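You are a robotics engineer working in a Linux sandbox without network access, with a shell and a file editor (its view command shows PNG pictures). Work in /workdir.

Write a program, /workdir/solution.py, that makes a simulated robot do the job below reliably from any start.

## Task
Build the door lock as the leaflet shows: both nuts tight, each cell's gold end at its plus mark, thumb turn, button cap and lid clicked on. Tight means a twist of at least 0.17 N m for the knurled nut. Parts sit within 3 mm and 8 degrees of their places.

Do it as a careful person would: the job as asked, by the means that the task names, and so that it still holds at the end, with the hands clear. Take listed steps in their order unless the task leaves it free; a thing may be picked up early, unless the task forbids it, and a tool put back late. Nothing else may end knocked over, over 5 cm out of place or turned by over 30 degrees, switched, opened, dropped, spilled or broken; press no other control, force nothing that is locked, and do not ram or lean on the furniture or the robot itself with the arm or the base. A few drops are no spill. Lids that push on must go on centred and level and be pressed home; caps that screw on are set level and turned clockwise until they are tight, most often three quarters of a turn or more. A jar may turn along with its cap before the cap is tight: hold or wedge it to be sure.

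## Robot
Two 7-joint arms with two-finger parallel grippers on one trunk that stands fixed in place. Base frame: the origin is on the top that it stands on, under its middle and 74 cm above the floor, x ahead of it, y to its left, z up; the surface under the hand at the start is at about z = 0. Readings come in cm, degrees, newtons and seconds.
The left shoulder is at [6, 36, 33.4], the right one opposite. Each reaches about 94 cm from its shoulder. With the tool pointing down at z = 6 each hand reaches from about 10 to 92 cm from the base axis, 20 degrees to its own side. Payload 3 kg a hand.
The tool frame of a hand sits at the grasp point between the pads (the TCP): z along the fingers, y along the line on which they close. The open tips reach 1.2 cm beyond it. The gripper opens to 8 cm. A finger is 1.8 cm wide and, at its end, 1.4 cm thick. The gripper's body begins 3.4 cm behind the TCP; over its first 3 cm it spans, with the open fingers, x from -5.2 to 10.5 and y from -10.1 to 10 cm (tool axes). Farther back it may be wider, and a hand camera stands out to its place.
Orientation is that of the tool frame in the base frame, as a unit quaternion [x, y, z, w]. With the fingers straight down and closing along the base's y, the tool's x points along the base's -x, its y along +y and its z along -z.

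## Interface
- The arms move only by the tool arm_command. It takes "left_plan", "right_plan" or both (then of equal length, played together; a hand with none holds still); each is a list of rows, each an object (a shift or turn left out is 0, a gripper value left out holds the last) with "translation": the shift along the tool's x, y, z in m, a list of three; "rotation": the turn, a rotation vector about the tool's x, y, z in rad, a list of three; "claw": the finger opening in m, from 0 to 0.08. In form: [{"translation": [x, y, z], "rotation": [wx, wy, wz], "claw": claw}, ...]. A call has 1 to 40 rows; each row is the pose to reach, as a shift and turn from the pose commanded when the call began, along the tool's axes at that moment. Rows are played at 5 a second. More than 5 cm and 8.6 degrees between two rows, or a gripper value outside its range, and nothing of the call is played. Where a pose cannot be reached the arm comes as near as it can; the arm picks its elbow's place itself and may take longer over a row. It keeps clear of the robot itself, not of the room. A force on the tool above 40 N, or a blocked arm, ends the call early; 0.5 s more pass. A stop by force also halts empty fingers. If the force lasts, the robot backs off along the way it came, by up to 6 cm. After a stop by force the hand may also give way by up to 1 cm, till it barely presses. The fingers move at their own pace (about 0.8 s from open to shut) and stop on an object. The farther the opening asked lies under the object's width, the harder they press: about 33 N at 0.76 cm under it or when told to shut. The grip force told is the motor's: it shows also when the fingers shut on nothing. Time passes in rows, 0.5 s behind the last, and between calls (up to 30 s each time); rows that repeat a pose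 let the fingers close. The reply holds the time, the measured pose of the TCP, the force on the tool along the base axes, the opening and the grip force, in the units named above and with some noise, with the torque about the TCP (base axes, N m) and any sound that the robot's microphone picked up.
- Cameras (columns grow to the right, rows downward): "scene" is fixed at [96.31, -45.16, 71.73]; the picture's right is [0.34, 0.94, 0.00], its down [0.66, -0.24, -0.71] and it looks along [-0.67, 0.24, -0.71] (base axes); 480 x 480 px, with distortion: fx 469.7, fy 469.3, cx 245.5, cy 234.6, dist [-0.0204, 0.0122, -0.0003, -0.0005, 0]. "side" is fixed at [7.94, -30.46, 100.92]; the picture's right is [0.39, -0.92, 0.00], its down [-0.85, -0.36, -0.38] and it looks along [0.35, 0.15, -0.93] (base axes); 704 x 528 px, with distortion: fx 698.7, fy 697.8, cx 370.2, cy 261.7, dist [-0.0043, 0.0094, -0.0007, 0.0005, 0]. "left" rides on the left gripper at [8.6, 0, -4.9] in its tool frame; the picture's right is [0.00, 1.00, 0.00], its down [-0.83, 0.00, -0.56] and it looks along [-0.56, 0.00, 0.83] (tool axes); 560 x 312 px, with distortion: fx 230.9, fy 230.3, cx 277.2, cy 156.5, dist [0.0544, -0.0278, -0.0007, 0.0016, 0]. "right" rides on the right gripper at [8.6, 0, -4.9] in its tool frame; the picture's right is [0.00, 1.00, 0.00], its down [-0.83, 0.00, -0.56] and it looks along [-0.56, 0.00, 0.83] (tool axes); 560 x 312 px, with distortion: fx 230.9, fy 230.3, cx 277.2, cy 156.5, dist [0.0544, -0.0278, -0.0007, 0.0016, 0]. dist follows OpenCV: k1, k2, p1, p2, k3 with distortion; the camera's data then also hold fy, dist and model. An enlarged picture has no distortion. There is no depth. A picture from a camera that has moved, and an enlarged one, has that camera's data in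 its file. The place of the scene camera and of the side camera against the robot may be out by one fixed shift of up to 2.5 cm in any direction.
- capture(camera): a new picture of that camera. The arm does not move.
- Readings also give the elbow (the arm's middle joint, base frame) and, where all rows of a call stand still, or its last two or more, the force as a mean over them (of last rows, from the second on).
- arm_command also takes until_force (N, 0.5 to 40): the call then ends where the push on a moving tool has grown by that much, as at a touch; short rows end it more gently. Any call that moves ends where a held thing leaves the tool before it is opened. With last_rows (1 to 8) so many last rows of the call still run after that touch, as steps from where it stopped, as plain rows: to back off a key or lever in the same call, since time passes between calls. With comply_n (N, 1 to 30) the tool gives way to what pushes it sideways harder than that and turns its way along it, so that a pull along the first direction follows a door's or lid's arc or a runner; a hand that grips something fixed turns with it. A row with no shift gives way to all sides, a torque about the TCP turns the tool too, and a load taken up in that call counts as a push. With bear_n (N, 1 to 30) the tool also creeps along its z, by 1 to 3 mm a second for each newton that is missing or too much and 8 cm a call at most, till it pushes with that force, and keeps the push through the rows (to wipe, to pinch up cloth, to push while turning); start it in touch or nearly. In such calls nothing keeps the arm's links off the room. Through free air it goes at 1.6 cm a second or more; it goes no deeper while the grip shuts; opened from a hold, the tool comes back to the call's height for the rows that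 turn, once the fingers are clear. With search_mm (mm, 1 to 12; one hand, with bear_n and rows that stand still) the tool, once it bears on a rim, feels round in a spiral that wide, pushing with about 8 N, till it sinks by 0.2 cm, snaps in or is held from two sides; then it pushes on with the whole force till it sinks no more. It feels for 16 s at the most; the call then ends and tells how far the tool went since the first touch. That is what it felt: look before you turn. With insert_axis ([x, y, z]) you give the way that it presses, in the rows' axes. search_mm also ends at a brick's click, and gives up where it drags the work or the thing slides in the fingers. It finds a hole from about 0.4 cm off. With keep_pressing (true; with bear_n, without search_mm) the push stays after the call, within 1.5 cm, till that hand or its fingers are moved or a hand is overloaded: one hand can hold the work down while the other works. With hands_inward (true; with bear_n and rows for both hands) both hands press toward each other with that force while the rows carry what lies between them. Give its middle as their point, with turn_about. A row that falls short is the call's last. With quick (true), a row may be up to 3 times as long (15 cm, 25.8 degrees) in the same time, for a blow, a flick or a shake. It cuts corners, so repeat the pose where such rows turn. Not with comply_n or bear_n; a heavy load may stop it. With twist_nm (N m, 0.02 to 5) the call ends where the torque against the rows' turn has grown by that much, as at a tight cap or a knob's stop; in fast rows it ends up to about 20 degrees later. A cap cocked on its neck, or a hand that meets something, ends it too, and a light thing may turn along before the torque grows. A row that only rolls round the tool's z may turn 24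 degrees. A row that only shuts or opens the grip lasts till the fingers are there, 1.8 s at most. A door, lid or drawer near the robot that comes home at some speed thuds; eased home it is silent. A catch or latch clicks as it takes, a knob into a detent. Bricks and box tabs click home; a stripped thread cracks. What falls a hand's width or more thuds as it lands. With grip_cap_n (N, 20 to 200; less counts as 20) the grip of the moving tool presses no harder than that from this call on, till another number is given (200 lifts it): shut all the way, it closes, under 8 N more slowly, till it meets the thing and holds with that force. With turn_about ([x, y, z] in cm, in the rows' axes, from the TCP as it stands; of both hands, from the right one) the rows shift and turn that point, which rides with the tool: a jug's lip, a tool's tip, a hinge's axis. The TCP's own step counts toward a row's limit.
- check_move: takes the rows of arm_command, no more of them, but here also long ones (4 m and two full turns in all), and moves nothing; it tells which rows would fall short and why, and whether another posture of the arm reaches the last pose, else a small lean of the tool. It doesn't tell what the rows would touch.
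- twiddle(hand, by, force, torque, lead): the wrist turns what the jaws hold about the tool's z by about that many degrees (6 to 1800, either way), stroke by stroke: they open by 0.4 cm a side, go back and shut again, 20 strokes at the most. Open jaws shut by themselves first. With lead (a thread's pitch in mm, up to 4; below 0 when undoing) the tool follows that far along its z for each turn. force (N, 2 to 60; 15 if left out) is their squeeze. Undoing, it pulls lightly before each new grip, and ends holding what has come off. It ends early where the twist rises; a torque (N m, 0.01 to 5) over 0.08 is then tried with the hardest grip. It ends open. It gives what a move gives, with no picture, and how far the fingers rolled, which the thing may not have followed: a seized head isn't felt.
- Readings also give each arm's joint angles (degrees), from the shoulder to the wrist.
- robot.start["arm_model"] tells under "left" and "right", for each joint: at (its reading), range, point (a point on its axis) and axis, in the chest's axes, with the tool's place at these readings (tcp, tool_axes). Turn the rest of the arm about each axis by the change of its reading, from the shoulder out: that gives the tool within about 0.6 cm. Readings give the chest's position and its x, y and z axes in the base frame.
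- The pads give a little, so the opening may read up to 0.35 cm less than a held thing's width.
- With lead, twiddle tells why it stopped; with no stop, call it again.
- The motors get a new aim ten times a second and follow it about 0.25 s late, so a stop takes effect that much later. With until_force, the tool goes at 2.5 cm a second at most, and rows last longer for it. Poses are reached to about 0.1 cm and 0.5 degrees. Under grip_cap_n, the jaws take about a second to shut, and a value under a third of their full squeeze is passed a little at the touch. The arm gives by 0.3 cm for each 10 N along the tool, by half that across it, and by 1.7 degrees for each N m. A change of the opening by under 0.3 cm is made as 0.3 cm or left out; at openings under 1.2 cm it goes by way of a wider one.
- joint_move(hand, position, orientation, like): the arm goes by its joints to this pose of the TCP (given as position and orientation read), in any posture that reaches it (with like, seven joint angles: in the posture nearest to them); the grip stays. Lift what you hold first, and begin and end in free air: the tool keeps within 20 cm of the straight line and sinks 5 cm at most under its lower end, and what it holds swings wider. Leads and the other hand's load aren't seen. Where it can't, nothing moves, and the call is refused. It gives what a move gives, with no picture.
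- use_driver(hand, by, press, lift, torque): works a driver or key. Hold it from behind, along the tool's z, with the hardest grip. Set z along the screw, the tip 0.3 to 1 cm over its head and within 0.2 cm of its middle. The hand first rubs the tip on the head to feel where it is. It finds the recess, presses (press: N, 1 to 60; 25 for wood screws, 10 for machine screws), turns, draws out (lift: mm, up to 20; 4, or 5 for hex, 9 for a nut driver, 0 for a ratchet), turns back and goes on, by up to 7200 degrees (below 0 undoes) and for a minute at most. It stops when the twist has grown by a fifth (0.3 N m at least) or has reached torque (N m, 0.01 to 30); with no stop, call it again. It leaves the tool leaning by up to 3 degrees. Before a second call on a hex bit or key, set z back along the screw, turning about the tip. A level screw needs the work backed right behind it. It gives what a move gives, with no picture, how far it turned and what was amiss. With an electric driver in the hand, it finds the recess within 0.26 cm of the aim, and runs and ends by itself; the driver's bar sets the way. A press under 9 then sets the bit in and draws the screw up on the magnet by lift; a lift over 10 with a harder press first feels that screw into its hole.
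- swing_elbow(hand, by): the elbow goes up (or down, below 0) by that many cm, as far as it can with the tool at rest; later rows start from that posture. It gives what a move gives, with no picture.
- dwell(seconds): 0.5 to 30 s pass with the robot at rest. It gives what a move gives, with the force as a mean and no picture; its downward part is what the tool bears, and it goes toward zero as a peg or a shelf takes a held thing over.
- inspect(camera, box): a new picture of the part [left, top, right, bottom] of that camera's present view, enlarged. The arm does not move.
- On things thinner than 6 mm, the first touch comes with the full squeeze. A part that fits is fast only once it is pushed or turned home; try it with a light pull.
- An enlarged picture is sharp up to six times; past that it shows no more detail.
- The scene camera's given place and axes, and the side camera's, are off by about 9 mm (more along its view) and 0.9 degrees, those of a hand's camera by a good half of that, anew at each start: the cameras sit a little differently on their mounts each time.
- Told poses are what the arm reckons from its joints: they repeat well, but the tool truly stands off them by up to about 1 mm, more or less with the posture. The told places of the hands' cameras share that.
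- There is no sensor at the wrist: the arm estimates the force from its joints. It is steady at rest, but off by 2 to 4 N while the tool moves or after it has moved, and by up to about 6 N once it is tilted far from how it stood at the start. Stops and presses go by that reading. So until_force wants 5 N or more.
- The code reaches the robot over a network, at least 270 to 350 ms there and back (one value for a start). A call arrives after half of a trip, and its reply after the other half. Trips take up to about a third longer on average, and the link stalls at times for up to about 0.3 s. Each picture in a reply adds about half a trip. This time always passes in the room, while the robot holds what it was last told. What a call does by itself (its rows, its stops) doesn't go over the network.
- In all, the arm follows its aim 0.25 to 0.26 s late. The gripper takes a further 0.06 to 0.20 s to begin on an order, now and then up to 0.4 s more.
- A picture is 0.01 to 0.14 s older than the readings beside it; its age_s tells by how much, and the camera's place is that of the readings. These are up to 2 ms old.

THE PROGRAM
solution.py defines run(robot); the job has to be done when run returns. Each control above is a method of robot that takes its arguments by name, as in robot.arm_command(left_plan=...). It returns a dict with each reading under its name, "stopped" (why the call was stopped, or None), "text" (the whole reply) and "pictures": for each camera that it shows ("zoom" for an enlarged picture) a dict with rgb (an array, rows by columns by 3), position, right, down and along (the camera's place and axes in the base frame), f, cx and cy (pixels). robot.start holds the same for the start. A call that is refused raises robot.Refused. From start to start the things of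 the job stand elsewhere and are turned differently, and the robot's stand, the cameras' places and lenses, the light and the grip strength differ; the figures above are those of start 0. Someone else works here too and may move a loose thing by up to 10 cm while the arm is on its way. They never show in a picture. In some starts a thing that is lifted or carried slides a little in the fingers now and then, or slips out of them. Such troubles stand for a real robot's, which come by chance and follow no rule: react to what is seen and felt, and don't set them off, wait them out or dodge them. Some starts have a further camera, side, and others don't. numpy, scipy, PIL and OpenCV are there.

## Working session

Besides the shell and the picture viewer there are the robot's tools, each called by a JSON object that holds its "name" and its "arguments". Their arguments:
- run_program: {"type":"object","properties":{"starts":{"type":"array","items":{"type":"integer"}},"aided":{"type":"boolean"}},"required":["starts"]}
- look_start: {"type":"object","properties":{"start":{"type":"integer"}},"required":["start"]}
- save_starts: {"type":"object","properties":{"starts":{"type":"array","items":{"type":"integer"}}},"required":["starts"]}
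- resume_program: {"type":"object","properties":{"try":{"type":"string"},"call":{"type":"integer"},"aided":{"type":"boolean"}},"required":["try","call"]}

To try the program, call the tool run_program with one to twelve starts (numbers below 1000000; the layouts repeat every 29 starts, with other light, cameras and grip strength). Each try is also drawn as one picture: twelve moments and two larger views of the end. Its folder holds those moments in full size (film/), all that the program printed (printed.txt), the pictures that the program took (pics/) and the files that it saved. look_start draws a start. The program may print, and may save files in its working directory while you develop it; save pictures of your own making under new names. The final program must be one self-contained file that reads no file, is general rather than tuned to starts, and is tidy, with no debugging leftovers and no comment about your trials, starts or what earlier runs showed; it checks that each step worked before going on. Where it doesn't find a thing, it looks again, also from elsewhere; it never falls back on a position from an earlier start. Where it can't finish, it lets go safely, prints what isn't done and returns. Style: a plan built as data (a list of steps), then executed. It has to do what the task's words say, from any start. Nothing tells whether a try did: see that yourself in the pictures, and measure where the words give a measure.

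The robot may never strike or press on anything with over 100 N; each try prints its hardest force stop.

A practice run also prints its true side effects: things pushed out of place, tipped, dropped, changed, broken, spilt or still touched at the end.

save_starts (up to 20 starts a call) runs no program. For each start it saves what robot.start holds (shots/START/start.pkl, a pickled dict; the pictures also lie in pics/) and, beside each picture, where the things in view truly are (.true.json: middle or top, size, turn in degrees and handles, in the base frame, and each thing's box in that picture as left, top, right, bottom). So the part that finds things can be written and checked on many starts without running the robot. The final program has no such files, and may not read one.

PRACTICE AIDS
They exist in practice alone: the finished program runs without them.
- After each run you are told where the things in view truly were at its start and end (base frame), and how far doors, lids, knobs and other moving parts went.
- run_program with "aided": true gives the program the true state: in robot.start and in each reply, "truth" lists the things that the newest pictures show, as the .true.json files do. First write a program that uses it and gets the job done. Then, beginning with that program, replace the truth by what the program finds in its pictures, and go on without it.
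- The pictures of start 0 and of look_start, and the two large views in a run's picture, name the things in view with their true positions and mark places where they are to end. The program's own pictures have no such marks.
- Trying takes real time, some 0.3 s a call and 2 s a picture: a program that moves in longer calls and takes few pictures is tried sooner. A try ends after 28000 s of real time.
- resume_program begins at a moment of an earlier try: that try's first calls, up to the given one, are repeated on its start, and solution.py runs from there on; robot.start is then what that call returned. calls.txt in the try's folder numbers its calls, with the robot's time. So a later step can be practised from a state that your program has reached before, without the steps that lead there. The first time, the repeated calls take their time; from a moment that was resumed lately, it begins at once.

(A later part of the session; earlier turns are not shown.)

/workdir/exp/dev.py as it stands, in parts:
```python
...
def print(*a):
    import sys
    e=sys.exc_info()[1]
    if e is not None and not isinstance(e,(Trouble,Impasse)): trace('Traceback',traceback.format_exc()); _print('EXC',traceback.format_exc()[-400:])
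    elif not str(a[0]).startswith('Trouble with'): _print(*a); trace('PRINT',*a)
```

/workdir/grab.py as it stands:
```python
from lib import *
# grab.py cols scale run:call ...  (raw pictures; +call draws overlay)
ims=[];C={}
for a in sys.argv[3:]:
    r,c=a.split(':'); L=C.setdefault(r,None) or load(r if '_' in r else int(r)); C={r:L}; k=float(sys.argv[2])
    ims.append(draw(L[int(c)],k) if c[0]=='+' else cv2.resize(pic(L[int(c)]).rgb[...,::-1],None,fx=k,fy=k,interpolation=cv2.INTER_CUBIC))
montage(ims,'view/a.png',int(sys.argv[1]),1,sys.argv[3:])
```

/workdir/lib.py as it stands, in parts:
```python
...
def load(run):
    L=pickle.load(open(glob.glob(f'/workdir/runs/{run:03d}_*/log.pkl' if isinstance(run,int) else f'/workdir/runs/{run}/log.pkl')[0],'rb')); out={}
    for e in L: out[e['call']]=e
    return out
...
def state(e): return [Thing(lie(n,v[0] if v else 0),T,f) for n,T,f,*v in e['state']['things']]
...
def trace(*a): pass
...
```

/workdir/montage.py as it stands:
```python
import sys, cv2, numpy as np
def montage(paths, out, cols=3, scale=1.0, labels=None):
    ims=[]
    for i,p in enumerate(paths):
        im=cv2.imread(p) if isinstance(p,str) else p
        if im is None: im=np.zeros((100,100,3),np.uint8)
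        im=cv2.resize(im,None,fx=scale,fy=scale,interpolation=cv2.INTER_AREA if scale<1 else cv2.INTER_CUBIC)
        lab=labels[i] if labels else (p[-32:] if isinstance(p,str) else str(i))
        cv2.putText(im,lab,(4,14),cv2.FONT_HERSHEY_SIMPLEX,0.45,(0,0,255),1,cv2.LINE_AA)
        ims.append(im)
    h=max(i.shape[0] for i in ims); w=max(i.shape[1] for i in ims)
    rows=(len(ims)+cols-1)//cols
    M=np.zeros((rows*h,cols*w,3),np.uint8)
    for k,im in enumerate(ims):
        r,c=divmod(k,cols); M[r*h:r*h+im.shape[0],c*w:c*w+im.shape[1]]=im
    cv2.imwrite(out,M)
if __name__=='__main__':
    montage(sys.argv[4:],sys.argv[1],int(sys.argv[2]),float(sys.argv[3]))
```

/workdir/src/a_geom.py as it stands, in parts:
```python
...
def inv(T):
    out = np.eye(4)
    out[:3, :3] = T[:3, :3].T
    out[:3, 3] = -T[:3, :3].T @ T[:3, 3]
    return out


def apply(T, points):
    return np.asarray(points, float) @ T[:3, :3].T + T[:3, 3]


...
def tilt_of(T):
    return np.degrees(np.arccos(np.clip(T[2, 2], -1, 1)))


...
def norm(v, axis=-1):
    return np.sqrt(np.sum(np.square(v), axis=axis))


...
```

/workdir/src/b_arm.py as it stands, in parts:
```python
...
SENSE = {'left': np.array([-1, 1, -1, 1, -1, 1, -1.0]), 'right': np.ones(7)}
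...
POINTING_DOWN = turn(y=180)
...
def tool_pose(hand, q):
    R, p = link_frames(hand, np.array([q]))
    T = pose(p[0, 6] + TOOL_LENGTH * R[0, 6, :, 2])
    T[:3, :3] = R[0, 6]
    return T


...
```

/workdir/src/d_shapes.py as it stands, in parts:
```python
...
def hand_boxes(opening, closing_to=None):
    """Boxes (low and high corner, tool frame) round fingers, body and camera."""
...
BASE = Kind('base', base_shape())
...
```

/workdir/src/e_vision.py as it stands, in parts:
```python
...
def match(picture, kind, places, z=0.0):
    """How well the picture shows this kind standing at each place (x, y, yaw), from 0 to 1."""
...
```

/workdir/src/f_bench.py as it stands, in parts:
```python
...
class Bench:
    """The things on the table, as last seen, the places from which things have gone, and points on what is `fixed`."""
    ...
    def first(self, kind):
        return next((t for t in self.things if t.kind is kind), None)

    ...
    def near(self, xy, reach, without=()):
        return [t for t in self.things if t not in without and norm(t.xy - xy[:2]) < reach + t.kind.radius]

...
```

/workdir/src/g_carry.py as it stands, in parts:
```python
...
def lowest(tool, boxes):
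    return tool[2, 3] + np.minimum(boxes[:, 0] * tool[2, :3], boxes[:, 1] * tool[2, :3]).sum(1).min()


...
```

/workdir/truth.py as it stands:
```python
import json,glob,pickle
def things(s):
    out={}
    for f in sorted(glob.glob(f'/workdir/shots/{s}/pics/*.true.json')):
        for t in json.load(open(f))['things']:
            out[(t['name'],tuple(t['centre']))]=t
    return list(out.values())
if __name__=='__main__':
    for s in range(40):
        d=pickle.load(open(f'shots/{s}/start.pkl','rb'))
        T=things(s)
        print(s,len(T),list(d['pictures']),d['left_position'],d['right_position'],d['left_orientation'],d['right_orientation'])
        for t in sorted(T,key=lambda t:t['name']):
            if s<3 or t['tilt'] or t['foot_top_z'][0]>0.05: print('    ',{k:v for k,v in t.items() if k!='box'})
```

```bash
cd /workdir; tr() { awk -F: -v a=$2 -v b=$3 '$1>=a && $1<=b' runs/039_start$1/trace.txt | cut -c1-${4:-200}; }; echo 46; tr 46 782 841; echo 44; tr 44 1195 1215;  echo 41; tr 41 868 922 420; echo 49; tr 49 112 150 420; grep -E "^(792|793|794|795)" runs/039_start46/calls.txt | cut -c1-300
```

```text
46
784: examine lid [45.84 -6.53 0.00] -47.24 0 ['0:0.87/0.96'] TRUE [-0.16 0.09 0.00] -0 tilt 0
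786: near [-0.04 0.01 -0.03 -0.00 -0.00 -0.06] 0.85 TRUE [-0.18 0.13 -0.03] -0 tilt 0
788: grip [0.00 -0.01 -0.00 -0.11 0.05 0.01] 1.09 1.20 [41.60]
792: in hand [-0.04 -0.02 0.04 -0.01 -0.01 -0.11] 0.88 [-0.04 -0.02 0.04 -0.10 -0.11 -0.12] 0.92 1.09
793: host [-0.07 0.01 -0.05 0.00 -0.00 0.20] 0.76
794:    >> arm_command None stopped in row 4 (left hand): the force on the tool passed its limit at 47 N (the readings are from after the stop); the commanded pose is now the measured one
794:    !! trouble: the left hand was stopped
798: in hand [-0.17 -0.04 0.10 0.01 -0.02 2.22] 0.59 [-0.00 -0.01 0.03 0.00 -4.94 0.39] 0.94 1.09
800: set down [-0.00 0.02 -0.02] [1.30 -0.20 0.60]
804:   hit lid 0.00 1.01
805: examine lid [46.17 -5.56 0.00] 0.36 0 ['0:0.62/0.71', '0:0.62/0.71', '0:0.15/0.11', '90:0.53/0.28', '90:0.08/0.03', '90:0.08/0.03', '90:0.10/0.04', '90:0.13/0.07', '90:0.12/0.06', '90:0.50/0.25',
809: seated [0.04 -0.03 -0.18 0.76 0.07 0.20] 0.80 1.00 0.51 TRUE [-0.09 0.14 0.00] 0 tilt 12
810: seated [-0.03 0.05 0.09 0.73 0.58 -0.18] 0.87 0.99 0.51 TRUE [-0.02 0.07 0.00] 0 tilt 11
811: seated [-0.08 -0.05 -0.16 0.48 -0.13 0.44] 0.71 0.92 0.49 TRUE [-0.04 0.10 0.00] -1 tilt 17
812: seated [-0.11 0.02 -0.23 1.60 -0.18 0.22] 0.68 0.85 0.48 TRUE [-0.07 0.03 0.00] 0 tilt 18
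812: audit 11 1 []
812: == lid direct left 6.41 1.20 0.00 1629.00 daring 0.00 
816: examine lid [46.18 -5.71 0.00] 0.16 0 ['0:0.91/1.05', '90:0.28/0.16', '90:0.09/0.05', '90:0.15/0.07', '90:0.46/0.30', '90:0.07/0.05', '90:0.07/0.04', '90:0.43/0.20', '90:0.06/0.03', '90:0.17/0.08
818: examine lid [46.09 -5.76 0.00] 0.33 0 ['0:0.86/0.71', '0:0.83/0.71', '0:0.12/0.07', '160:0.30/0.21', '160:0.20/0.14', '160:0.16/0.10', '160:0.15/0.11', '160:0.16/0.11', '160:0.16/0.10', '160:0.84
819: near [-0.07 -0.00 -0.06 0.00 0.00 -0.07] 0.87 TRUE [-0.23 0.05 -0.06] 0 tilt 0
821: grip [-0.02 -0.01 0.00 0.00 0.23 -0.02] 1.09 1.20 [42.80]
826: in hand [-0.03 -0.01 0.02 -0.02 -0.02 -0.20] 0.90 [-0.02 -0.02 0.01 -0.19 -0.25 -0.22] 0.90 1.09
827: host [0.15 0.02 -0.09 0.00 -0.00 0.12] 0.62
829: over seat [0.04 -0.01 -0.01 -0.03 0.23 -0.27] [1.30 0.00 -2.30]
830: down False [0.02 -0.05 0.14] [2.20 0.40 1.60] TRUE [0.03 0.04 -0.19] 0 tilt 0
836:    >> arm_command snap stopped in row 21 (left hand): the force on the tool changed by as much as was asked; the commanded pose now lies on the row's line, as far along as the tool got
836: pressed [0.01 0.02 0.11] [2.00 -1.30 0.40] 0 TRUE [0.03 -0.06 -0.09] 0 tilt 0
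839: seated [-0.13 0.02 0.02 0.18 0.14 0.43] 0.95 0.99 0.97 TRUE [-0.08 0.03 0.00] 0 tilt 0
841: PRINT The lock is built.
841: END cpu 68.56
44
1197: examine lid [45.31 -7.84 0.00] 147.19 0 ['0:0.71/0.82'] TRUE [0.02 0.06 0.00] 0 tilt 0
1199: near [-0.16 -0.01 -0.04 0.00 0.00 0.07] 0.82 TRUE [0.16 -0.03 -0.04] 0 tilt 0
1201: grip [0.02 0.04 -0.02 -0.11 0.03 -0.06] 1.10 1.20 [35.50]
1205: in hand [-0.05 0.01 0.06 -0.00 -0.02 0.04] 0.95 [-0.03 0.01 0.06 -0.10 -0.46 -0.03] 0.92 1.10
1206: host [-0.09 0.13 -0.06 0.01 -0.00 0.13] 0.63
1207:    >> arm_command None stopped in row 4 (left hand): the force on the tool passed its limit at 40 N (the readings are from after the stop); the commanded pose is now the measured one
1207:    !! trouble: the left hand was stopped
1211: in hand [-0.15 -0.01 0.11 -0.00 -0.01 0.36] 0.65 [0.03 -0.01 0.00 -0.04 -4.07 0.32] 0.96 1.10
1213: set down [0.01 0.03 -0.05] [-0.50 0.90 5.00]
41
868:    >> arm_command None stopped in row 3 (left hand): the torque grew by the amount asked; the commanded pose is now the measured one
868: stroke 5.85 True [0.01 -0.03 1.61] [-1.90 0.40 -0.30] [0.10 -0.30 -0.01] 1.98 TRUE [-0.04 0.18 -0.09] -2 tilt 0
869: screwed 2325.11 2 1676.20
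871: seated [0.04 -0.09 -0.21 -0.10 0.58 -0.82] 0.91 1.00 1.00 TRUE [-0.02 0.08 0.00] -2 tilt 0
871: == button cap direct left 8.80 1.90 0.00 1678.40 daring 0.00 
875: examine button cap [46.06 -17.80 0.00] -149.59 0 ['0:0.96/0.90'] TRUE [0.17 0.11 0.00] 0 tilt 0
877: near [-0.03 0.00 -0.05 -0.00 0.00 -0.28] 0.82 TRUE [0.20 0.12 -0.05] -0 tilt 0
878:    !! trouble: the hand met something stopped in row 6 (left hand): the force on the tool changed by as much as was asked; the commanded pose now lies on the row's line, as far along as the tool got {'left_position': [46.23, -17.82, 1.82], 'left_force': [-1.6, 1.9, 2.0], 'left_joint angles': [51.3, 47.8, 2.0, 95.9, -1.9, 36.4, -97.1]}
883: seated [-0.00 0.01 -0.19 0.87 0.17 0.37] 0.81 1.00 0.51 TRUE [-0.13 0.02 0.00] -1 tilt 17
884: seated [-0.02 -0.00 -0.30 1.11 0.01 0.71] 0.65 0.98 0.49 TRUE [-0.15 0.06 0.00] -1 tilt 11
885: seated [0.06 -0.02 -0.08 1.15 -0.17 -1.44] 0.60 0.97 0.51 TRUE [-0.08 0.09 0.00] 0 tilt 10
886: seated [-0.03 0.02 -0.22 1.37 -0.00 -1.55] 0.57 0.86 0.48 TRUE [-0.10 0.02 0.00] 0 tilt 10
887: seated [0.10 0.03 -0.08 0.27 -0.36 0.10] 0.93 0.92 0.95 TRUE [-0.09 0.06 -0.05] 0 tilt 0
887: audit 11 1 []
887: == button cap direct left 24.11 1.90 0.00 1700.40 daring 0.00 
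891: examine button cap [46.20 -17.78 -0.05] -151.14 0 ['0:0.96/0.90'] TRUE [0.18 0.11 0.00] -1 tilt 0
893: near [-0.02 -0.02 -0.08 -0.00 0.00 -0.79] 0.81 TRUE [0.18 0.14 -0.08] -2 tilt 0
894:    !! trouble: the hand met something stopped in row 6 (left hand): the force on the tool changed by as much as was asked; the commanded pose now lies on the row's line, as far along as the tool got {'left_position': [46.21, -17.73, 1.83], 'left_force': [-2.7, 0.9, 0.8], 'left_joint angles': [48.9, 47.8, 4.6, 95.9, -5.2, 36.5, -96.0]}
899: seated [0.01 0.01 -0.21 0.51 -0.47 0.21] 0.75 1.00 0.51 TRUE [-0.13 0.02 0.00] -1 tilt 17
900: seated [-0.01 -0.00 -0.23 1.29 0.04 0.87] 0.59 0.99 0.50 TRUE [-0.15 0.06 0.00] -1 tilt 11
901: seated [0.02 -0.02 -0.13 1.13 0.17 -0.06] 0.67 0.90 0.51 TRUE [-0.08 0.09 0.00] 0 tilt 10
902: seated [0.00 0.01 -0.26 1.28 -0.02 -1.75] 0.55 0.85 0.48 TRUE [-0.10 0.02 0.00] 0 tilt 10
903: seated [0.10 0.03 -0.10 0.19 -0.40 0.10] 0.93 0.92 0.95 TRUE [-0.09 0.06 -0.05] 0 tilt 0
903: audit 11 1 []
903: == button cap relay right 10.51 1.90 0.00 1725.50 daring 0.00 
911: examine button cap [46.18 -17.76 -0.08] -152.52 0 ['0:0.88/0.83'] TRUE [0.07 0.08 0.00] -0 tilt 0
913: near [-0.06 -0.03 -0.03 -0.00 0.00 0.11] 0.81 TRUE [0.11 0.13 -0.03] -0 tilt 0
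914:    !! trouble: the hand met something stopped in row 6 (right hand): the force on the tool changed by as much as was asked; the commanded pose now lies on the row's line, as far along as the tool got {'right_position': [46.14, -17.87, 1.89], 'right_force': [-0.8, -0.2, 0.5], 'right_joint angles': [15.4, 24.2, 6.2, 145.4, -13.9, 11.0, -173.8]}
919: seated [0.02 -0.01 -0.07 -0.50 0.01 0.59] 0.78 1.00 0.51 TRUE [-0.13 0.02 0.00] -1 tilt 17
920: seated [-0.07 -0.02 -0.14 0.25 -0.08 3.57] 0.57 0.97 0.51 TRUE [-0.15 0.06 0.00] -1 tilt 11
921: seated [-0.08 -0.06 -0.00 -0.48 -0.04 0.16] 0.56 0.94 0.51 TRUE [-0.08 0.09 0.00] 0 tilt 10
922: seated [0.08 -0.04 -0.01 -0.51 0.11 0.42] 0.60 0.93 0.50 TRUE [-0.10 0.02 0.00] 0 tilt 10
49
112: pressed [-0.01 -0.00 0.06] [-0.70 1.90 1.00] 0 TRUE [-0.01 0.02 -0.05] -0 tilt 18
115: seated [0.03 -0.04 -0.02 -0.20 -0.05 -0.19] 0.99 0.97 0.50 TRUE [-0.08 0.14 0.00] -0 tilt 18
115: == cell relay left 16.26 1.40 0.00 194.10 daring 0.00 
119: examine small gear [34.94 -7.83 0.00] -1.24 0 ['0:0.88/0.40', '0:0.30/0.14', '0:0.19/0.08'] TRUE [-0.02 0.09 0.00] -2 tilt 0
120: examine cell [30.83 -2.18 0.00] -174.33 0 ['0:0.97/0.94', '0:0.80/0.42'] TRUE [0.03 0.17 0.00] -0 tilt 0
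122: near [0.05 0.07 -0.07 -0.01 -0.00 0.43] 0.96 TRUE [-0.01 0.10 -0.07] -0 tilt 0
123:    !! trouble: the hand met something stopped in row 6 (left hand): the force on the tool changed by as much as was asked; the commanded pose now lies on the row's line, as far along as the tool got {'left_position': [30.81, -2.13, 2.43], 'left_force': [-1.1, 1.2, 0.0], 'left_joint angles': [63.8, 24.3, -5.1, 143.4, 9.1, 12.7, -34.0]}
128: seated [0.04 -0.02 -0.10 0.82 -0.28 0.49] 0.83 1.00 0.51 TRUE [-0.08 0.14 0.00] -0 tilt 18
128: audit 1 1 []
128: == cell relay left 22.87 1.40 0.00 217.50 daring 0.00 
133: examine small gear [34.88 -7.91 0.00] -1.98 0 ['0:0.91/0.55', '0:0.90/0.55', '0:0.10/0.04'] TRUE [-0.03 -0.20 0.00] 1 tilt 0
134: examine cell [30.79 -2.20 -0.07] -174.06 0 ['0:0.74/0.74', '0:0.62/0.35', '0:0.74/0.73', '0:0.63/0.35', '0:0.42/0.28', '0:0.38/0.16'] TRUE [0.03 -0.13 0.00] -0 tilt 0
136: near [0.02 0.02 0.02 0.00 0.00 -0.09] 0.89 TRUE [0.01 -0.15 0.02] -0 tilt 0
137:    !! trouble: the hand met something stopped in row 5 (left hand): the force on the tool changed by as much as was asked; the commanded pose now lies on the row's line, as far along as the tool got {'left_position': [30.84, -2.44, 2.42], 'left_force': [-0.2, 1.5, 0.1], 'left_joint angles': [18.7, 29.9, 30.6, 139.6, -46.7, 20.4, -173.4]}
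143: seated [0.05 -0.02 -0.22 0.81 0.71 -0.08] 0.75 1.00 0.51 TRUE [-0.08 0.14 0.00] -0 tilt 18
143: audit 1 1 []
143: == cell relay left 37.15 1.40 0.00 249.10 daring 0.00 
147: examine small gear [34.87 -8.20 0.00] 0.62 0 ['0:0.89/0.38', '0:0.36/0.18', '0:0.21/0.09'] TRUE [-0.02 0.04 0.00] -0 tilt 0
148: examine cell [30.81 -2.45 0.02] -174.44 0 ['0:0.95/0.93', '0:0.64/0.30'] TRUE [0.04 0.12 0.00] -1 tilt 0
150: near [0.04 -0.03 -0.05 -0.00 -0.00 0.40] 0.91 TRUE [-0.01 0.15 -0.05] -0 tilt 0
792 1599.0 s inspect
793 1599.7 s capture
794 1601.5 s arm_command
795 1602.6 s arm_command
```

```bash
cd /workdir; tr() { awk -F: -v a=$2 -v b=$3 '$1>=a && $1<=b' runs/039_start$1/trace.txt | cut -c1-${4:-200}; }; echo 43; tr 43 975 1090 260; echo 47; tr 47 895 1010 330 | grep -v "hit\|seated"
```

```text
43
975: stroke 60.04 False [0.05 0.06 1.56] [1.00 2.90 -1.20] [-0.17 -0.07 -0.17] 2.09 TRUE [-0.12 -0.03 -0.03] 6 tilt 0
980:    >> arm_command None stopped in row 8 (left hand): the torque grew by the amount asked; the commanded pose is now the measured one
980: stroke 52.82 True [0.07 0.04 1.54] [0.30 1.20 0.30] [-0.07 0.00 -0.10] 2.09 TRUE [-0.12 -0.03 -0.03] -1 tilt 0
985:    >> arm_command None stopped in row 2 (left hand): the torque grew by the amount asked; the commanded pose is now the measured one
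985: stroke 4.02 True [-0.00 0.04 1.59] [-1.10 1.00 -0.90] [-0.15 -0.28 -0.07] 2.05 TRUE [-0.12 -0.03 -0.03] 3 tilt 0
986: screwed 2152.50 2 1842.30
988: seated [0.01 -0.01 -0.06 -0.16 0.72 0.37] 0.93 1.00 1.00 TRUE [0.00 -0.01 0.00] 3 tilt 0
988: == nut righting left 12.69 2.40 24.00 1844.60 daring 0.00 
992: examine nut [56.33 -13.62 0.00] 14.26 180 ['180:0.91/1.08', '0:0.79/0.88', '90:0.59/0.61', '90:0.56/0.59', '90:0.46/0.37', '90:0.37/0.21', '90:0.43/0.28', '90:0.52/0.46', '90:0.66/0.59', '90:0.38/0.33', '90:0.48/0.31', '90:0.26/0.17', '90:0.39/0.29', '90:
994: examine nut [56.28 -13.58 0.00] 15.93 180 ['180:0.92/0.58', '180:0.92/0.61', '180:0.27/0.14', '0:0.47/0.27', '0:0.29/0.16'] FALSE [-0.16 -0.13 1.40] -7 tilt 180
995: near [-0.09 -0.01 -0.05 -0.00 -0.00 0.27] 0.90 FALSE [-0.24 -0.16 1.35] -7 tilt 180
997: grip [-0.05 0.07 -0.02 -0.26 0.14 -0.06] 2.05 2.40 [26.00]
1004: in hand [-0.31 0.01 0.31 0.00 0.00 -0.59] 1.00 [-0.31 0.01 0.32 0.27 0.05 -0.16] 1.00 2.05
1006: set down [-0.01 0.01 -0.06] [0.40 -0.30 -1.20]
1011:   hit nut 0.00 0.89
1012: examine nut [50.10 -38.99 0.00] 0.00 90 ['0:0.38/0.34', '0:0.46/0.43', '0:0.22/0.13', '90:0.95/1.14', '90:0.39/0.41', '90:0.42/0.35', '90:0.44/0.32', '90:0.44/0.37', '90:0.49/0.54', '90:0.69/0.82', '90:0.53/0.60', '90:0.40/0.35', '90:0.39/0.30', '90:0.43
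1012: == nut righting right 10.89 2.40 24.00 1895.40 daring 0.00 
1020: examine nut [50.07 -38.78 0.00] -0.80 90 ['90:0.85/0.73', '90:0.82/0.71', '90:0.34/0.24', '90:0.33/0.19', '90:0.41/0.37', '90:0.26/0.25', '90:0.67/0.78', '90:0.59/0.66', '90:0.42/0.33', '90:0.35/0.21', '90:0.38/0.27', '90:0.84/0.71', '0:0.44/0.52', '0:0.
1022: examine nut [50.09 -38.68 0.00] -0.62 90 ['90:0.76/0.59', '90:0.76/0.62', '90:0.40/0.31', '90:0.32/0.18', '90:0.30/0.24', '90:0.60/0.66', '90:0.68/0.75', '90:0.68/0.71', '90:0.37/0.31', '90:0.27/0.15', '90:0.38/0.27', '90:0.76/0.59', '90:0.66/0.71', '90:
1023: near [0.01 -0.13 -0.06 0.00 -0.00 -3.68] 0.71 TRUE [-0.04 0.52 0.66] 0 tilt 90
1025: grip [0.05 0.03 0.03 -0.22 0.08 -0.04] 1.96 2.40 [26.00]
1027:    >> joint_move thud stopped (right hand): the held thing left the tool; the commanded pose is now the measured one
1027:    !! trouble: the right arm was stopped on its way
1028: DROPPED nut [56.06 -35.49 13.23] []
1032:   hit nut 0.00 0.99
1033: examine nut [70.68 -9.52 0.00] 0.00 0 ['0:0.83/0.89', '90:0.68/0.75', '90:0.43/0.43', '90:0.46/0.34', '90:0.49/0.27', '90:0.41/0.25', '90:0.53/0.46', '90:0.73/0.61', '90:0.51/0.43', '90:0.42/0.28', '90:0.52/0.31', '90:0.41/0.34', '90:0.44/0.43', '180:0.8
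1042: study nut [56.06 -35.49 2.50] 3 0 7.50 None ['0.20/0.17', '0.18/0.18', '0.17/0.17'] []
1043: station right [30.00 3.00 0.70] 1958.70
1044:   hit nut 0.00 1.03
1045: examine nut [70.67 -9.48 0.00] 0.00 180 ['0:0.81/0.87', '90:0.36/0.39', '90:0.64/0.69', '90:0.45/0.46', '90:0.39/0.32', '90:0.51/0.28', '90:0.46/0.30', '90:0.41/0.33', '90:0.69/0.60', '90:0.49/0.44', '90:0.45/0.30', '90:0.47/0.23', '90:0.55/0.47', '90:0.
1050: seated [-0.00 0.01 -0.20 0.11 0.45 -0.09] 0.75 0.99 0.51 
1051: seated [0.04 0.06 -0.17 0.67 0.02 0.54] 0.82 0.98 0.51 
1052: seated [0.02 -0.11 -0.09 -0.63 -0.22 0.94] 0.71 0.95 0.51 
1053: seated [-0.03 -0.00 -0.24 1.09 -0.08 -0.26] 0.67 0.92 0.48 
1054: seated [0.05 -0.05 -0.12 0.26 -0.04 -0.13] 0.89 0.95 0.98 
1054: audit 11 1 []
1056:   hit nut 0.00 0.93
1057: examine nut [70.67 -9.46 0.00] 0.00 180 ['0:0.74/0.89', '90:0.30/0.22', '90:0.31/0.23', '90:0.25/0.18', '90:0.25/0.18', '90:0.25/0.17', '90:0.28/0.23', '90:0.30/0.24', '90:0.38/0.31', '90:0.42/0.34', '90:0.38/0.29', '90:0.32/0.24', '90:0.31/0.23', '90:0.
1066: study nut [70.73 -9.32 2.50] 3 1.41 7.50 (180, [70.6, -9.4, 1.0], 4) ['0.97/0.93', '0.96/0.93', '0.95/0.94'] []
1068:   hit nut 0.00 0.98
1069: examine nut [70.65 -9.39 0.00] 0.00 180 ['0:0.76/0.91', '90:0.24/0.19', '90:0.32/0.25', '90:0.54/0.43', '90:0.25/0.19', '90:0.18/0.12', '90:0.31/0.22', '90:0.24/0.17', '90:0.20/0.15', '90:0.24/0.18', '90:0.28/0.19', '90:0.29/0.23', '90:0.24/0.19', '90:0.
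1078: study nut [70.56 -9.42 2.50] 3 1.41 7.50 (180, [70.6, -9.4, 0.9], 7) ['0.92/0.93', '0.92/0.93', '0.92/0.93'] []
1078: PRINT Stopped: no hand can take the nut.
1082: PRINT Not done: nut, button cap, thumb turn, lid
1082: END cpu 237.84
47
896: examine lid [49.57 11.86 0.00] 58.87 0 ['0:0.72/0.66', '0:0.72/0.66', '0:0.20/0.12'] TRUE [0.02 -0.03 0.00] -0 tilt 0
898: near [-0.06 -0.02 -0.07 -0.00 -0.00 -0.00] 0.84 TRUE [0.01 -0.09 -0.07] -0 tilt 0
900: grip [0.00 -0.02 -0.02 -0.26 -0.01 0.28] 1.12 1.20 [31.10]
904: in hand [0.08 -0.02 0.05 0.02 0.03 -0.06] 0.94 [0.07 0.00 0.05 0.35 0.28 0.01] 0.93 1.12
905: host [-0.20 0.07 -0.07 0.01 -0.00 0.22] 0.80
907: over seat [0.02 0.03 -0.01 -0.15 -0.16 -0.03] [-3.50 1.00 2.10]
908: down True [0.05 0.05 3.66] [-1.80 0.60 1.70] FALSE [0.35 0.36 -3.87] 0 tilt 15
909: slid False [-0.04 -0.06 3.73] [-3.30 1.00 5.70]
910: down True [0.08 0.05 3.25] [-2.10 1.00 2.70] FALSE [0.35 0.46 -3.47] 0 tilt 20
911: slid False [0.12 -0.12 3.12] [-5.40 -0.70 5.60]
912: down True [0.16 -0.09 2.87] [-2.50 1.10 1.30] FALSE [0.35 0.66 -3.07] 0 tilt 25
913: slid False [0.28 -0.10 2.83] [-4.70 0.50 6.00]
914: down True [0.28 -0.11 2.82] [-4.20 0.60 3.50] FALSE [0.25 0.66 -3.07] 0 tilt 26
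915: slid False [0.26 -0.25 2.88] [-3.20 1.30 5.90]
916: down True [0.37 -0.23 2.86] [-2.80 0.70 3.40] FALSE [0.15 0.76 -3.07] 0 tilt 25
917: slid False [-0.03 -0.09 2.85] [-1.10 2.40 4.00]
918: down True [-0.02 -0.11 2.77] [-2.00 0.90 2.40] FALSE [0.55 0.66 -2.97] 0 tilt 27
919: slid False [0.48 -0.14 2.86] [-4.00 -5.30 7.30]
920: down True [0.52 -0.09 2.86] [-2.00 1.30 1.90] FALSE [0.05 0.66 -3.07] 0 tilt 26
921: slid False [-0.20 -0.08 2.75] [-1.00 0.10 0.80]
922: down True [-0.21 -0.08 2.74] [-1.10 -0.50 0.60] FALSE [0.85 0.66 -2.97] 0 tilt 27
923: slid False [-0.22 -0.18 2.74] [-4.20 0.90 4.20]
924: down True [-0.15 -0.14 2.74] [-3.70 0.70 1.60] FALSE [0.75 0.76 -2.97] 0 tilt 27
925: slid False [-0.17 -0.20 2.74] [-5.40 0.80 5.20]
926: down True [-0.06 -0.24 2.74] [-3.30 1.20 2.20] FALSE [0.65 0.86 -2.97] 0 tilt 27
927: slid False [-0.31 -0.10 2.76] [-0.20 1.50 3.60]
928: down True [-0.32 -0.10 2.74] [-1.80 1.00 1.50] FALSE [0.95 0.66 -2.97] 0 tilt 27
929: slid False [-0.01 -0.02 2.73] [-3.50 -1.20 4.80]
930: down True [-0.01 0.00 2.73] [-2.60 0.70 1.00] FALSE [0.55 0.56 -2.97] 0 tilt 27
931: slid False [-0.53 -0.04 2.76] [-1.80 1.10 4.20]
932: down True [-0.52 -0.06 2.77] [-1.90 0.70 1.10] FALSE [1.15 0.66 -2.97] 0 tilt 27
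935: in hand [0.06 -0.01 0.47 0.00 0.00 0.70] 0.29 [0.61 0.03 0.23 0.20 -27.09 0.07] 0.66 1.12
936: host [-0.19 0.06 -0.04 0.01 -0.00 0.12] 0.79
938:    !! trouble: the right hand did not get where it was sent  {'right_position': [44.26, 29.36, 9.59], 'right_force': [0.9, 4.5, 12.0], 'right_joint angles': [62.5, 46.2, -4.1, 95.3, -17.9, 12.7, -148.4]}
940:    !! trouble: the right hand did not get where it was sent  {'right_position': [41.82, 26.86, 15.2], 'right_force': [0.2, 1.8, 0.9], 'right_joint angles': [65.0, 35.0, -5.7, 105.7, -17.1, 13.7, -148.5]}
943: in hand [-0.74 -0.02 -0.17 0.01 -0.00 0.13] 0.62 [-0.01 -0.01 0.01 -0.31 -5.56 -0.36] 0.54 1.12
945: set down [0.04 0.08 0.22] [-1.50 0.90 0.60]
950: examine lid [31.04 -0.30 0.00] 0.11 0 ['0:0.77/0.85', '90:0.58/0.23', '90:0.07/0.03', '90:0.14/0.06', '90:0.12/0.06', '90:0.07/0.03', '90:0.16/0.08', '90:0.41/0.21', '90:0.06/0.02', '90:0.11/0.04', '90:0.17/0.06', '90:0.08/0.03', '90:0.12/0.05', '90:0.55/0.29', '90:0.07/0.03', '90:0.08/0.03', '90:0.17/0.05', '90:0.08/0.03',
957: audit 11 1 []
957: == lid direct left 5.33 1.20 0.00 1881.50 daring 0.00 
966: examine lid [31.12 -0.26 0.00] -179.81 0 ['0:0.85/0.91', '90:0.42/0.19', '90:0.31/0.12', '90:0.20/0.10', '90:0.44/0.21', '90:0.15/0.06', '90:0.12/0.05', '90:0.44/0.14', '90:0.26/0.10', '90:0.10/0.05', '90:0.39/0.18', '90:0.15/0.06', '90:0.06/0.03', '90:0.35/0.14', '90:0.13/0.06', '90:0.15/0.06', '90:0.20/0.08', '90:0.19/0.0
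968: examine lid [31.41 -0.16 0.00] -179.90 0 ['0:0.92/0.75', '0:0.33/0.22', '0:0.29/0.18', '160:0.18/0.12', '160:0.05/0.03', '160:0.34/0.21', '160:0.12/0.07', '160:0.22/0.14', '160:0.57/0.39', '160:0.07/0.04', '160:0.19/0.12', '160:0.30/0.17', '160:0.23/0.13', '160:0.05/0.03', '160:0.95/0.52', '160:0.19/0.10', '160:0.53/0.22', 
969: near [0.00 -0.00 -0.04 0.01 0.00 -0.03] 0.90 TRUE [0.13 0.07 -0.04] 0 tilt 0
971: grip [0.08 -0.03 -0.02 0.24 0.11 -0.20] 1.12 1.20 [31.00]
976: in hand [-0.19 -0.13 0.65 0.00 -0.01 1.45] 0.52 [-0.03 0.02 0.71 3.39 -3.61 0.06] 0.88 1.09
977: host [-0.18 0.00 -0.01 0.00 -0.00 0.05] 0.79
979: over seat [0.03 -0.00 -0.22 -0.04 -0.44 0.06] [-2.80 2.40 7.00]
980: down True [0.03 -0.05 2.82] [-4.20 0.80 2.50] FALSE [0.61 0.68 -2.91] 2 tilt 26
981: slid False [0.07 -0.06 2.80] [-4.60 -1.50 4.70]
982: down True [0.10 -0.06 2.79] [-4.00 -0.70 2.00] FALSE [0.51 0.68 -2.91] 1 tilt 27
983: slid False [0.09 -0.15 2.76] [-2.10 0.20 2.50]
984: down True [0.11 -0.15 2.76] [-2.90 -0.30 1.70] FALSE [0.51 0.78 -2.91] 1 tilt 27
985: slid False [-0.12 0.11 2.79] [0.80 2.90 5.70]
986: down True [-0.20 0.05 2.73] [-1.30 -1.20 2.40] FALSE [0.81 0.58 -2.91] 2 tilt 27
987: slid False [0.18 -0.03 2.73] [-2.80 -2.80 4.20]
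988: down True [0.15 0.03 2.72] [-3.50 -0.90 2.40] FALSE [0.51 0.58 -2.91] 1 tilt 27
989: slid False [-0.25 -0.00 2.75] [-1.80 0.90 5.20]
990: down True [-0.27 -0.08 2.69] [-2.20 0.20 3.30] FALSE [0.91 0.78 -2.91] 1 tilt 27
991: slid False [-0.23 -0.13 2.66] [-4.90 -0.60 8.30]
992: down True [-0.20 -0.12 2.66] [-1.20 0.00 1.90] FALSE [0.81 0.78 -2.91] 1 tilt 27
993: slid False [-0.12 -0.16 2.67] [-3.80 1.30 6.90]
994: down True [-0.12 -0.17 2.67] [-1.50 -1.20 0.50] FALSE [0.81 0.78 -2.91] 1 tilt 27
995: slid False [-0.36 -0.04 2.69] [0.40 3.40 8.20]
996: down True [-0.46 -0.06 2.69] [-0.50 0.60 2.60] FALSE [1.11 0.78 -2.91] 1 tilt 27
997: slid True [-0.24 -0.42 2.66] [-3.90 0.80 4.10]
998: down True [-0.23 -0.44 2.66] [-2.10 -0.60 1.20] FALSE [0.91 1.08 -2.91] 1 tilt 27
999: slid False [-0.56 -0.02 2.69] [-0.90 3.40 6.30]
1000: down True [-0.53 -0.06 2.66] [-3.50 1.00 3.20] FALSE [1.21 0.68 -2.91] 1 tilt 27
1003: in hand [0.55 0.02 -0.04 0.00 0.00 -2.18] 0.34 [0.39 0.07 0.09 1.59 2.21 -1.25] 0.38 1.09
1003:    !! trouble: it lies askew in the fingers
1008: in hand [-1.12 -0.13 0.37 0.01 0.00 7.36] 0.41 [0.41 0.01 0.12 -0.64 -25.90 -0.74] 0.65 1.09
1010: set down [0.02 0.02 0.01] [-2.20 -0.80 4.80]
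```

```bash
cd /workdir; cat > t_met.py <<'E'
from lib import *
import re
for run in sys.argv[1:]:
    L=load(run)
    for l in open(f'runs/{run}/trace.txt'):
        m=re.match(r"(\d+):.*met something.*(\{.*\})",l)
        if not m: continue
        c=int(m[1]); d=eval(m[2]); h='left' if 'left_position' in d else 'right'
        T=tool_pose(h,np.array(d[h+'_joint angles'])*SENSE[h]); T[:3,3]=d[h+'_position']
        e=L[max(k for k in L if k<c)]; b=Bench(state(e)); w=e['read'][h+'_gripper_width']; B=b.first(BASE).at
        print(run,c,h,'open',w,'lean %.0f'%tilt_of(T@POINTING_DOWN),'tcp in base',apply(inv(B),T[:3,3]).round(2),'lowest %.2f'%lowest(T,hand_boxes(w)))
        for t in b.near(T[:3,3],13):
            P=apply(inv(T),apply(t.at,t.kind.skin)); boxes=hand_boxes(w)
            out=np.maximum(boxes[:,None,0]-P,P-boxes[:,None,1]); D=(norm(out.clip(0))+out.max(-1).clip(None,0)); k=D.min(0).argmin()
            if D.min()<1.6: print('    ',t.kind.name,'gap %.2f'%D.min(),'box',D[:,k].argmin(),'at tool',P[k].round(2))
E
python t_met.py 039_start41 039_start49 039_start48; python grab.py 2 1 039_start47:904 039_start47:905 039_start47:935 039_start47:936
```

```text
039_start41 878 left open 2.57 lean 0 tcp in base [11.62  9.54  1.82] lowest 0.61
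     base gap 0.65 box 3 at tool [-1.55  2.51  0.67]
     button cap gap 0.28 box 4 at tool [-0.04 -1.    0.72]
     cover gap 0.75 box 0 at tool [-3.91  0.08 -3.16]
     nut gap 0.71 box 1 at tool [-4.79 -0.73 -4.49]
039_start41 894 left open 2.57 lean 0 tcp in base [11.54  9.59  1.83] lowest 0.62
     base gap 0.64 box 3 at tool [-1.54  2.62  0.68]
     button cap gap 0.30 box 3 at tool [-0.05  0.98  0.73]
     cover gap 0.77 box 0 at tool [-3.93  0.23 -3.15]
     nut gap 0.72 box 1 at tool [-4.87 -0.83 -4.48]
039_start41 914 right open 2.6 lean 0 tcp in base [11.59  9.45  1.89] lowest 0.68
     base gap 0.54 box 3 at tool [-1.44  2.51  0.74]
     button cap gap 0.28 box 4 at tool [-0.03 -1.02  0.95]
     cover gap 0.67 box 0 at tool [-3.8  0.1 -3.1]
     nut gap 0.76 box 1 at tool [-4.72 -0.97 -4.44]
039_start49 123 left open 2.1 lean 0 tcp in base [-10.45   9.77   2.43] lowest 1.23
     base gap 0.21 box 4 at tool [-0.51 -2.68  1.27]
     cell gap 0.46 box 3 at tool [0.49 0.65 1.43]
     rack gap 0.56 box 3 at tool [0.7  2.94 1.53]
039_start49 137 left open 2.15 lean 0 tcp in base [-10.21   9.57   2.42] lowest 1.21
     base gap -0.02 box 3 at tool [0.88 2.19 1.18]
     cell gap 0.48 box 3 at tool [0.89 0.64 1.41]
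     rack gap 0.54 box 4 at tool [-1.   -2.95  1.52]
039_start49 667 right open 1.93 lean 0 tcp in base [9.02 4.15 7.66] lowest 6.46
     base gap 0.84 box 3 at tool [0.11 0.36 1.78]
     cover gap 1.46 box 4 at tool [-0.89 -1.93  2.66]
     nut gap -0.46 box 3 at tool [ 0.21  1.43 -0.08]
039_start48 724 right open 1.98 lean 0 tcp in base [9.06 4.11 7.51] lowest 6.31
     base gap 0.80 box 3 at tool [0.08 0.32 1.63]
     nut gap -0.36 box 5 at tool [ 0.27  1.35 -0.94]
     cover gap 1.31 box 3 at tool [0.74 2.31 2.51]
```

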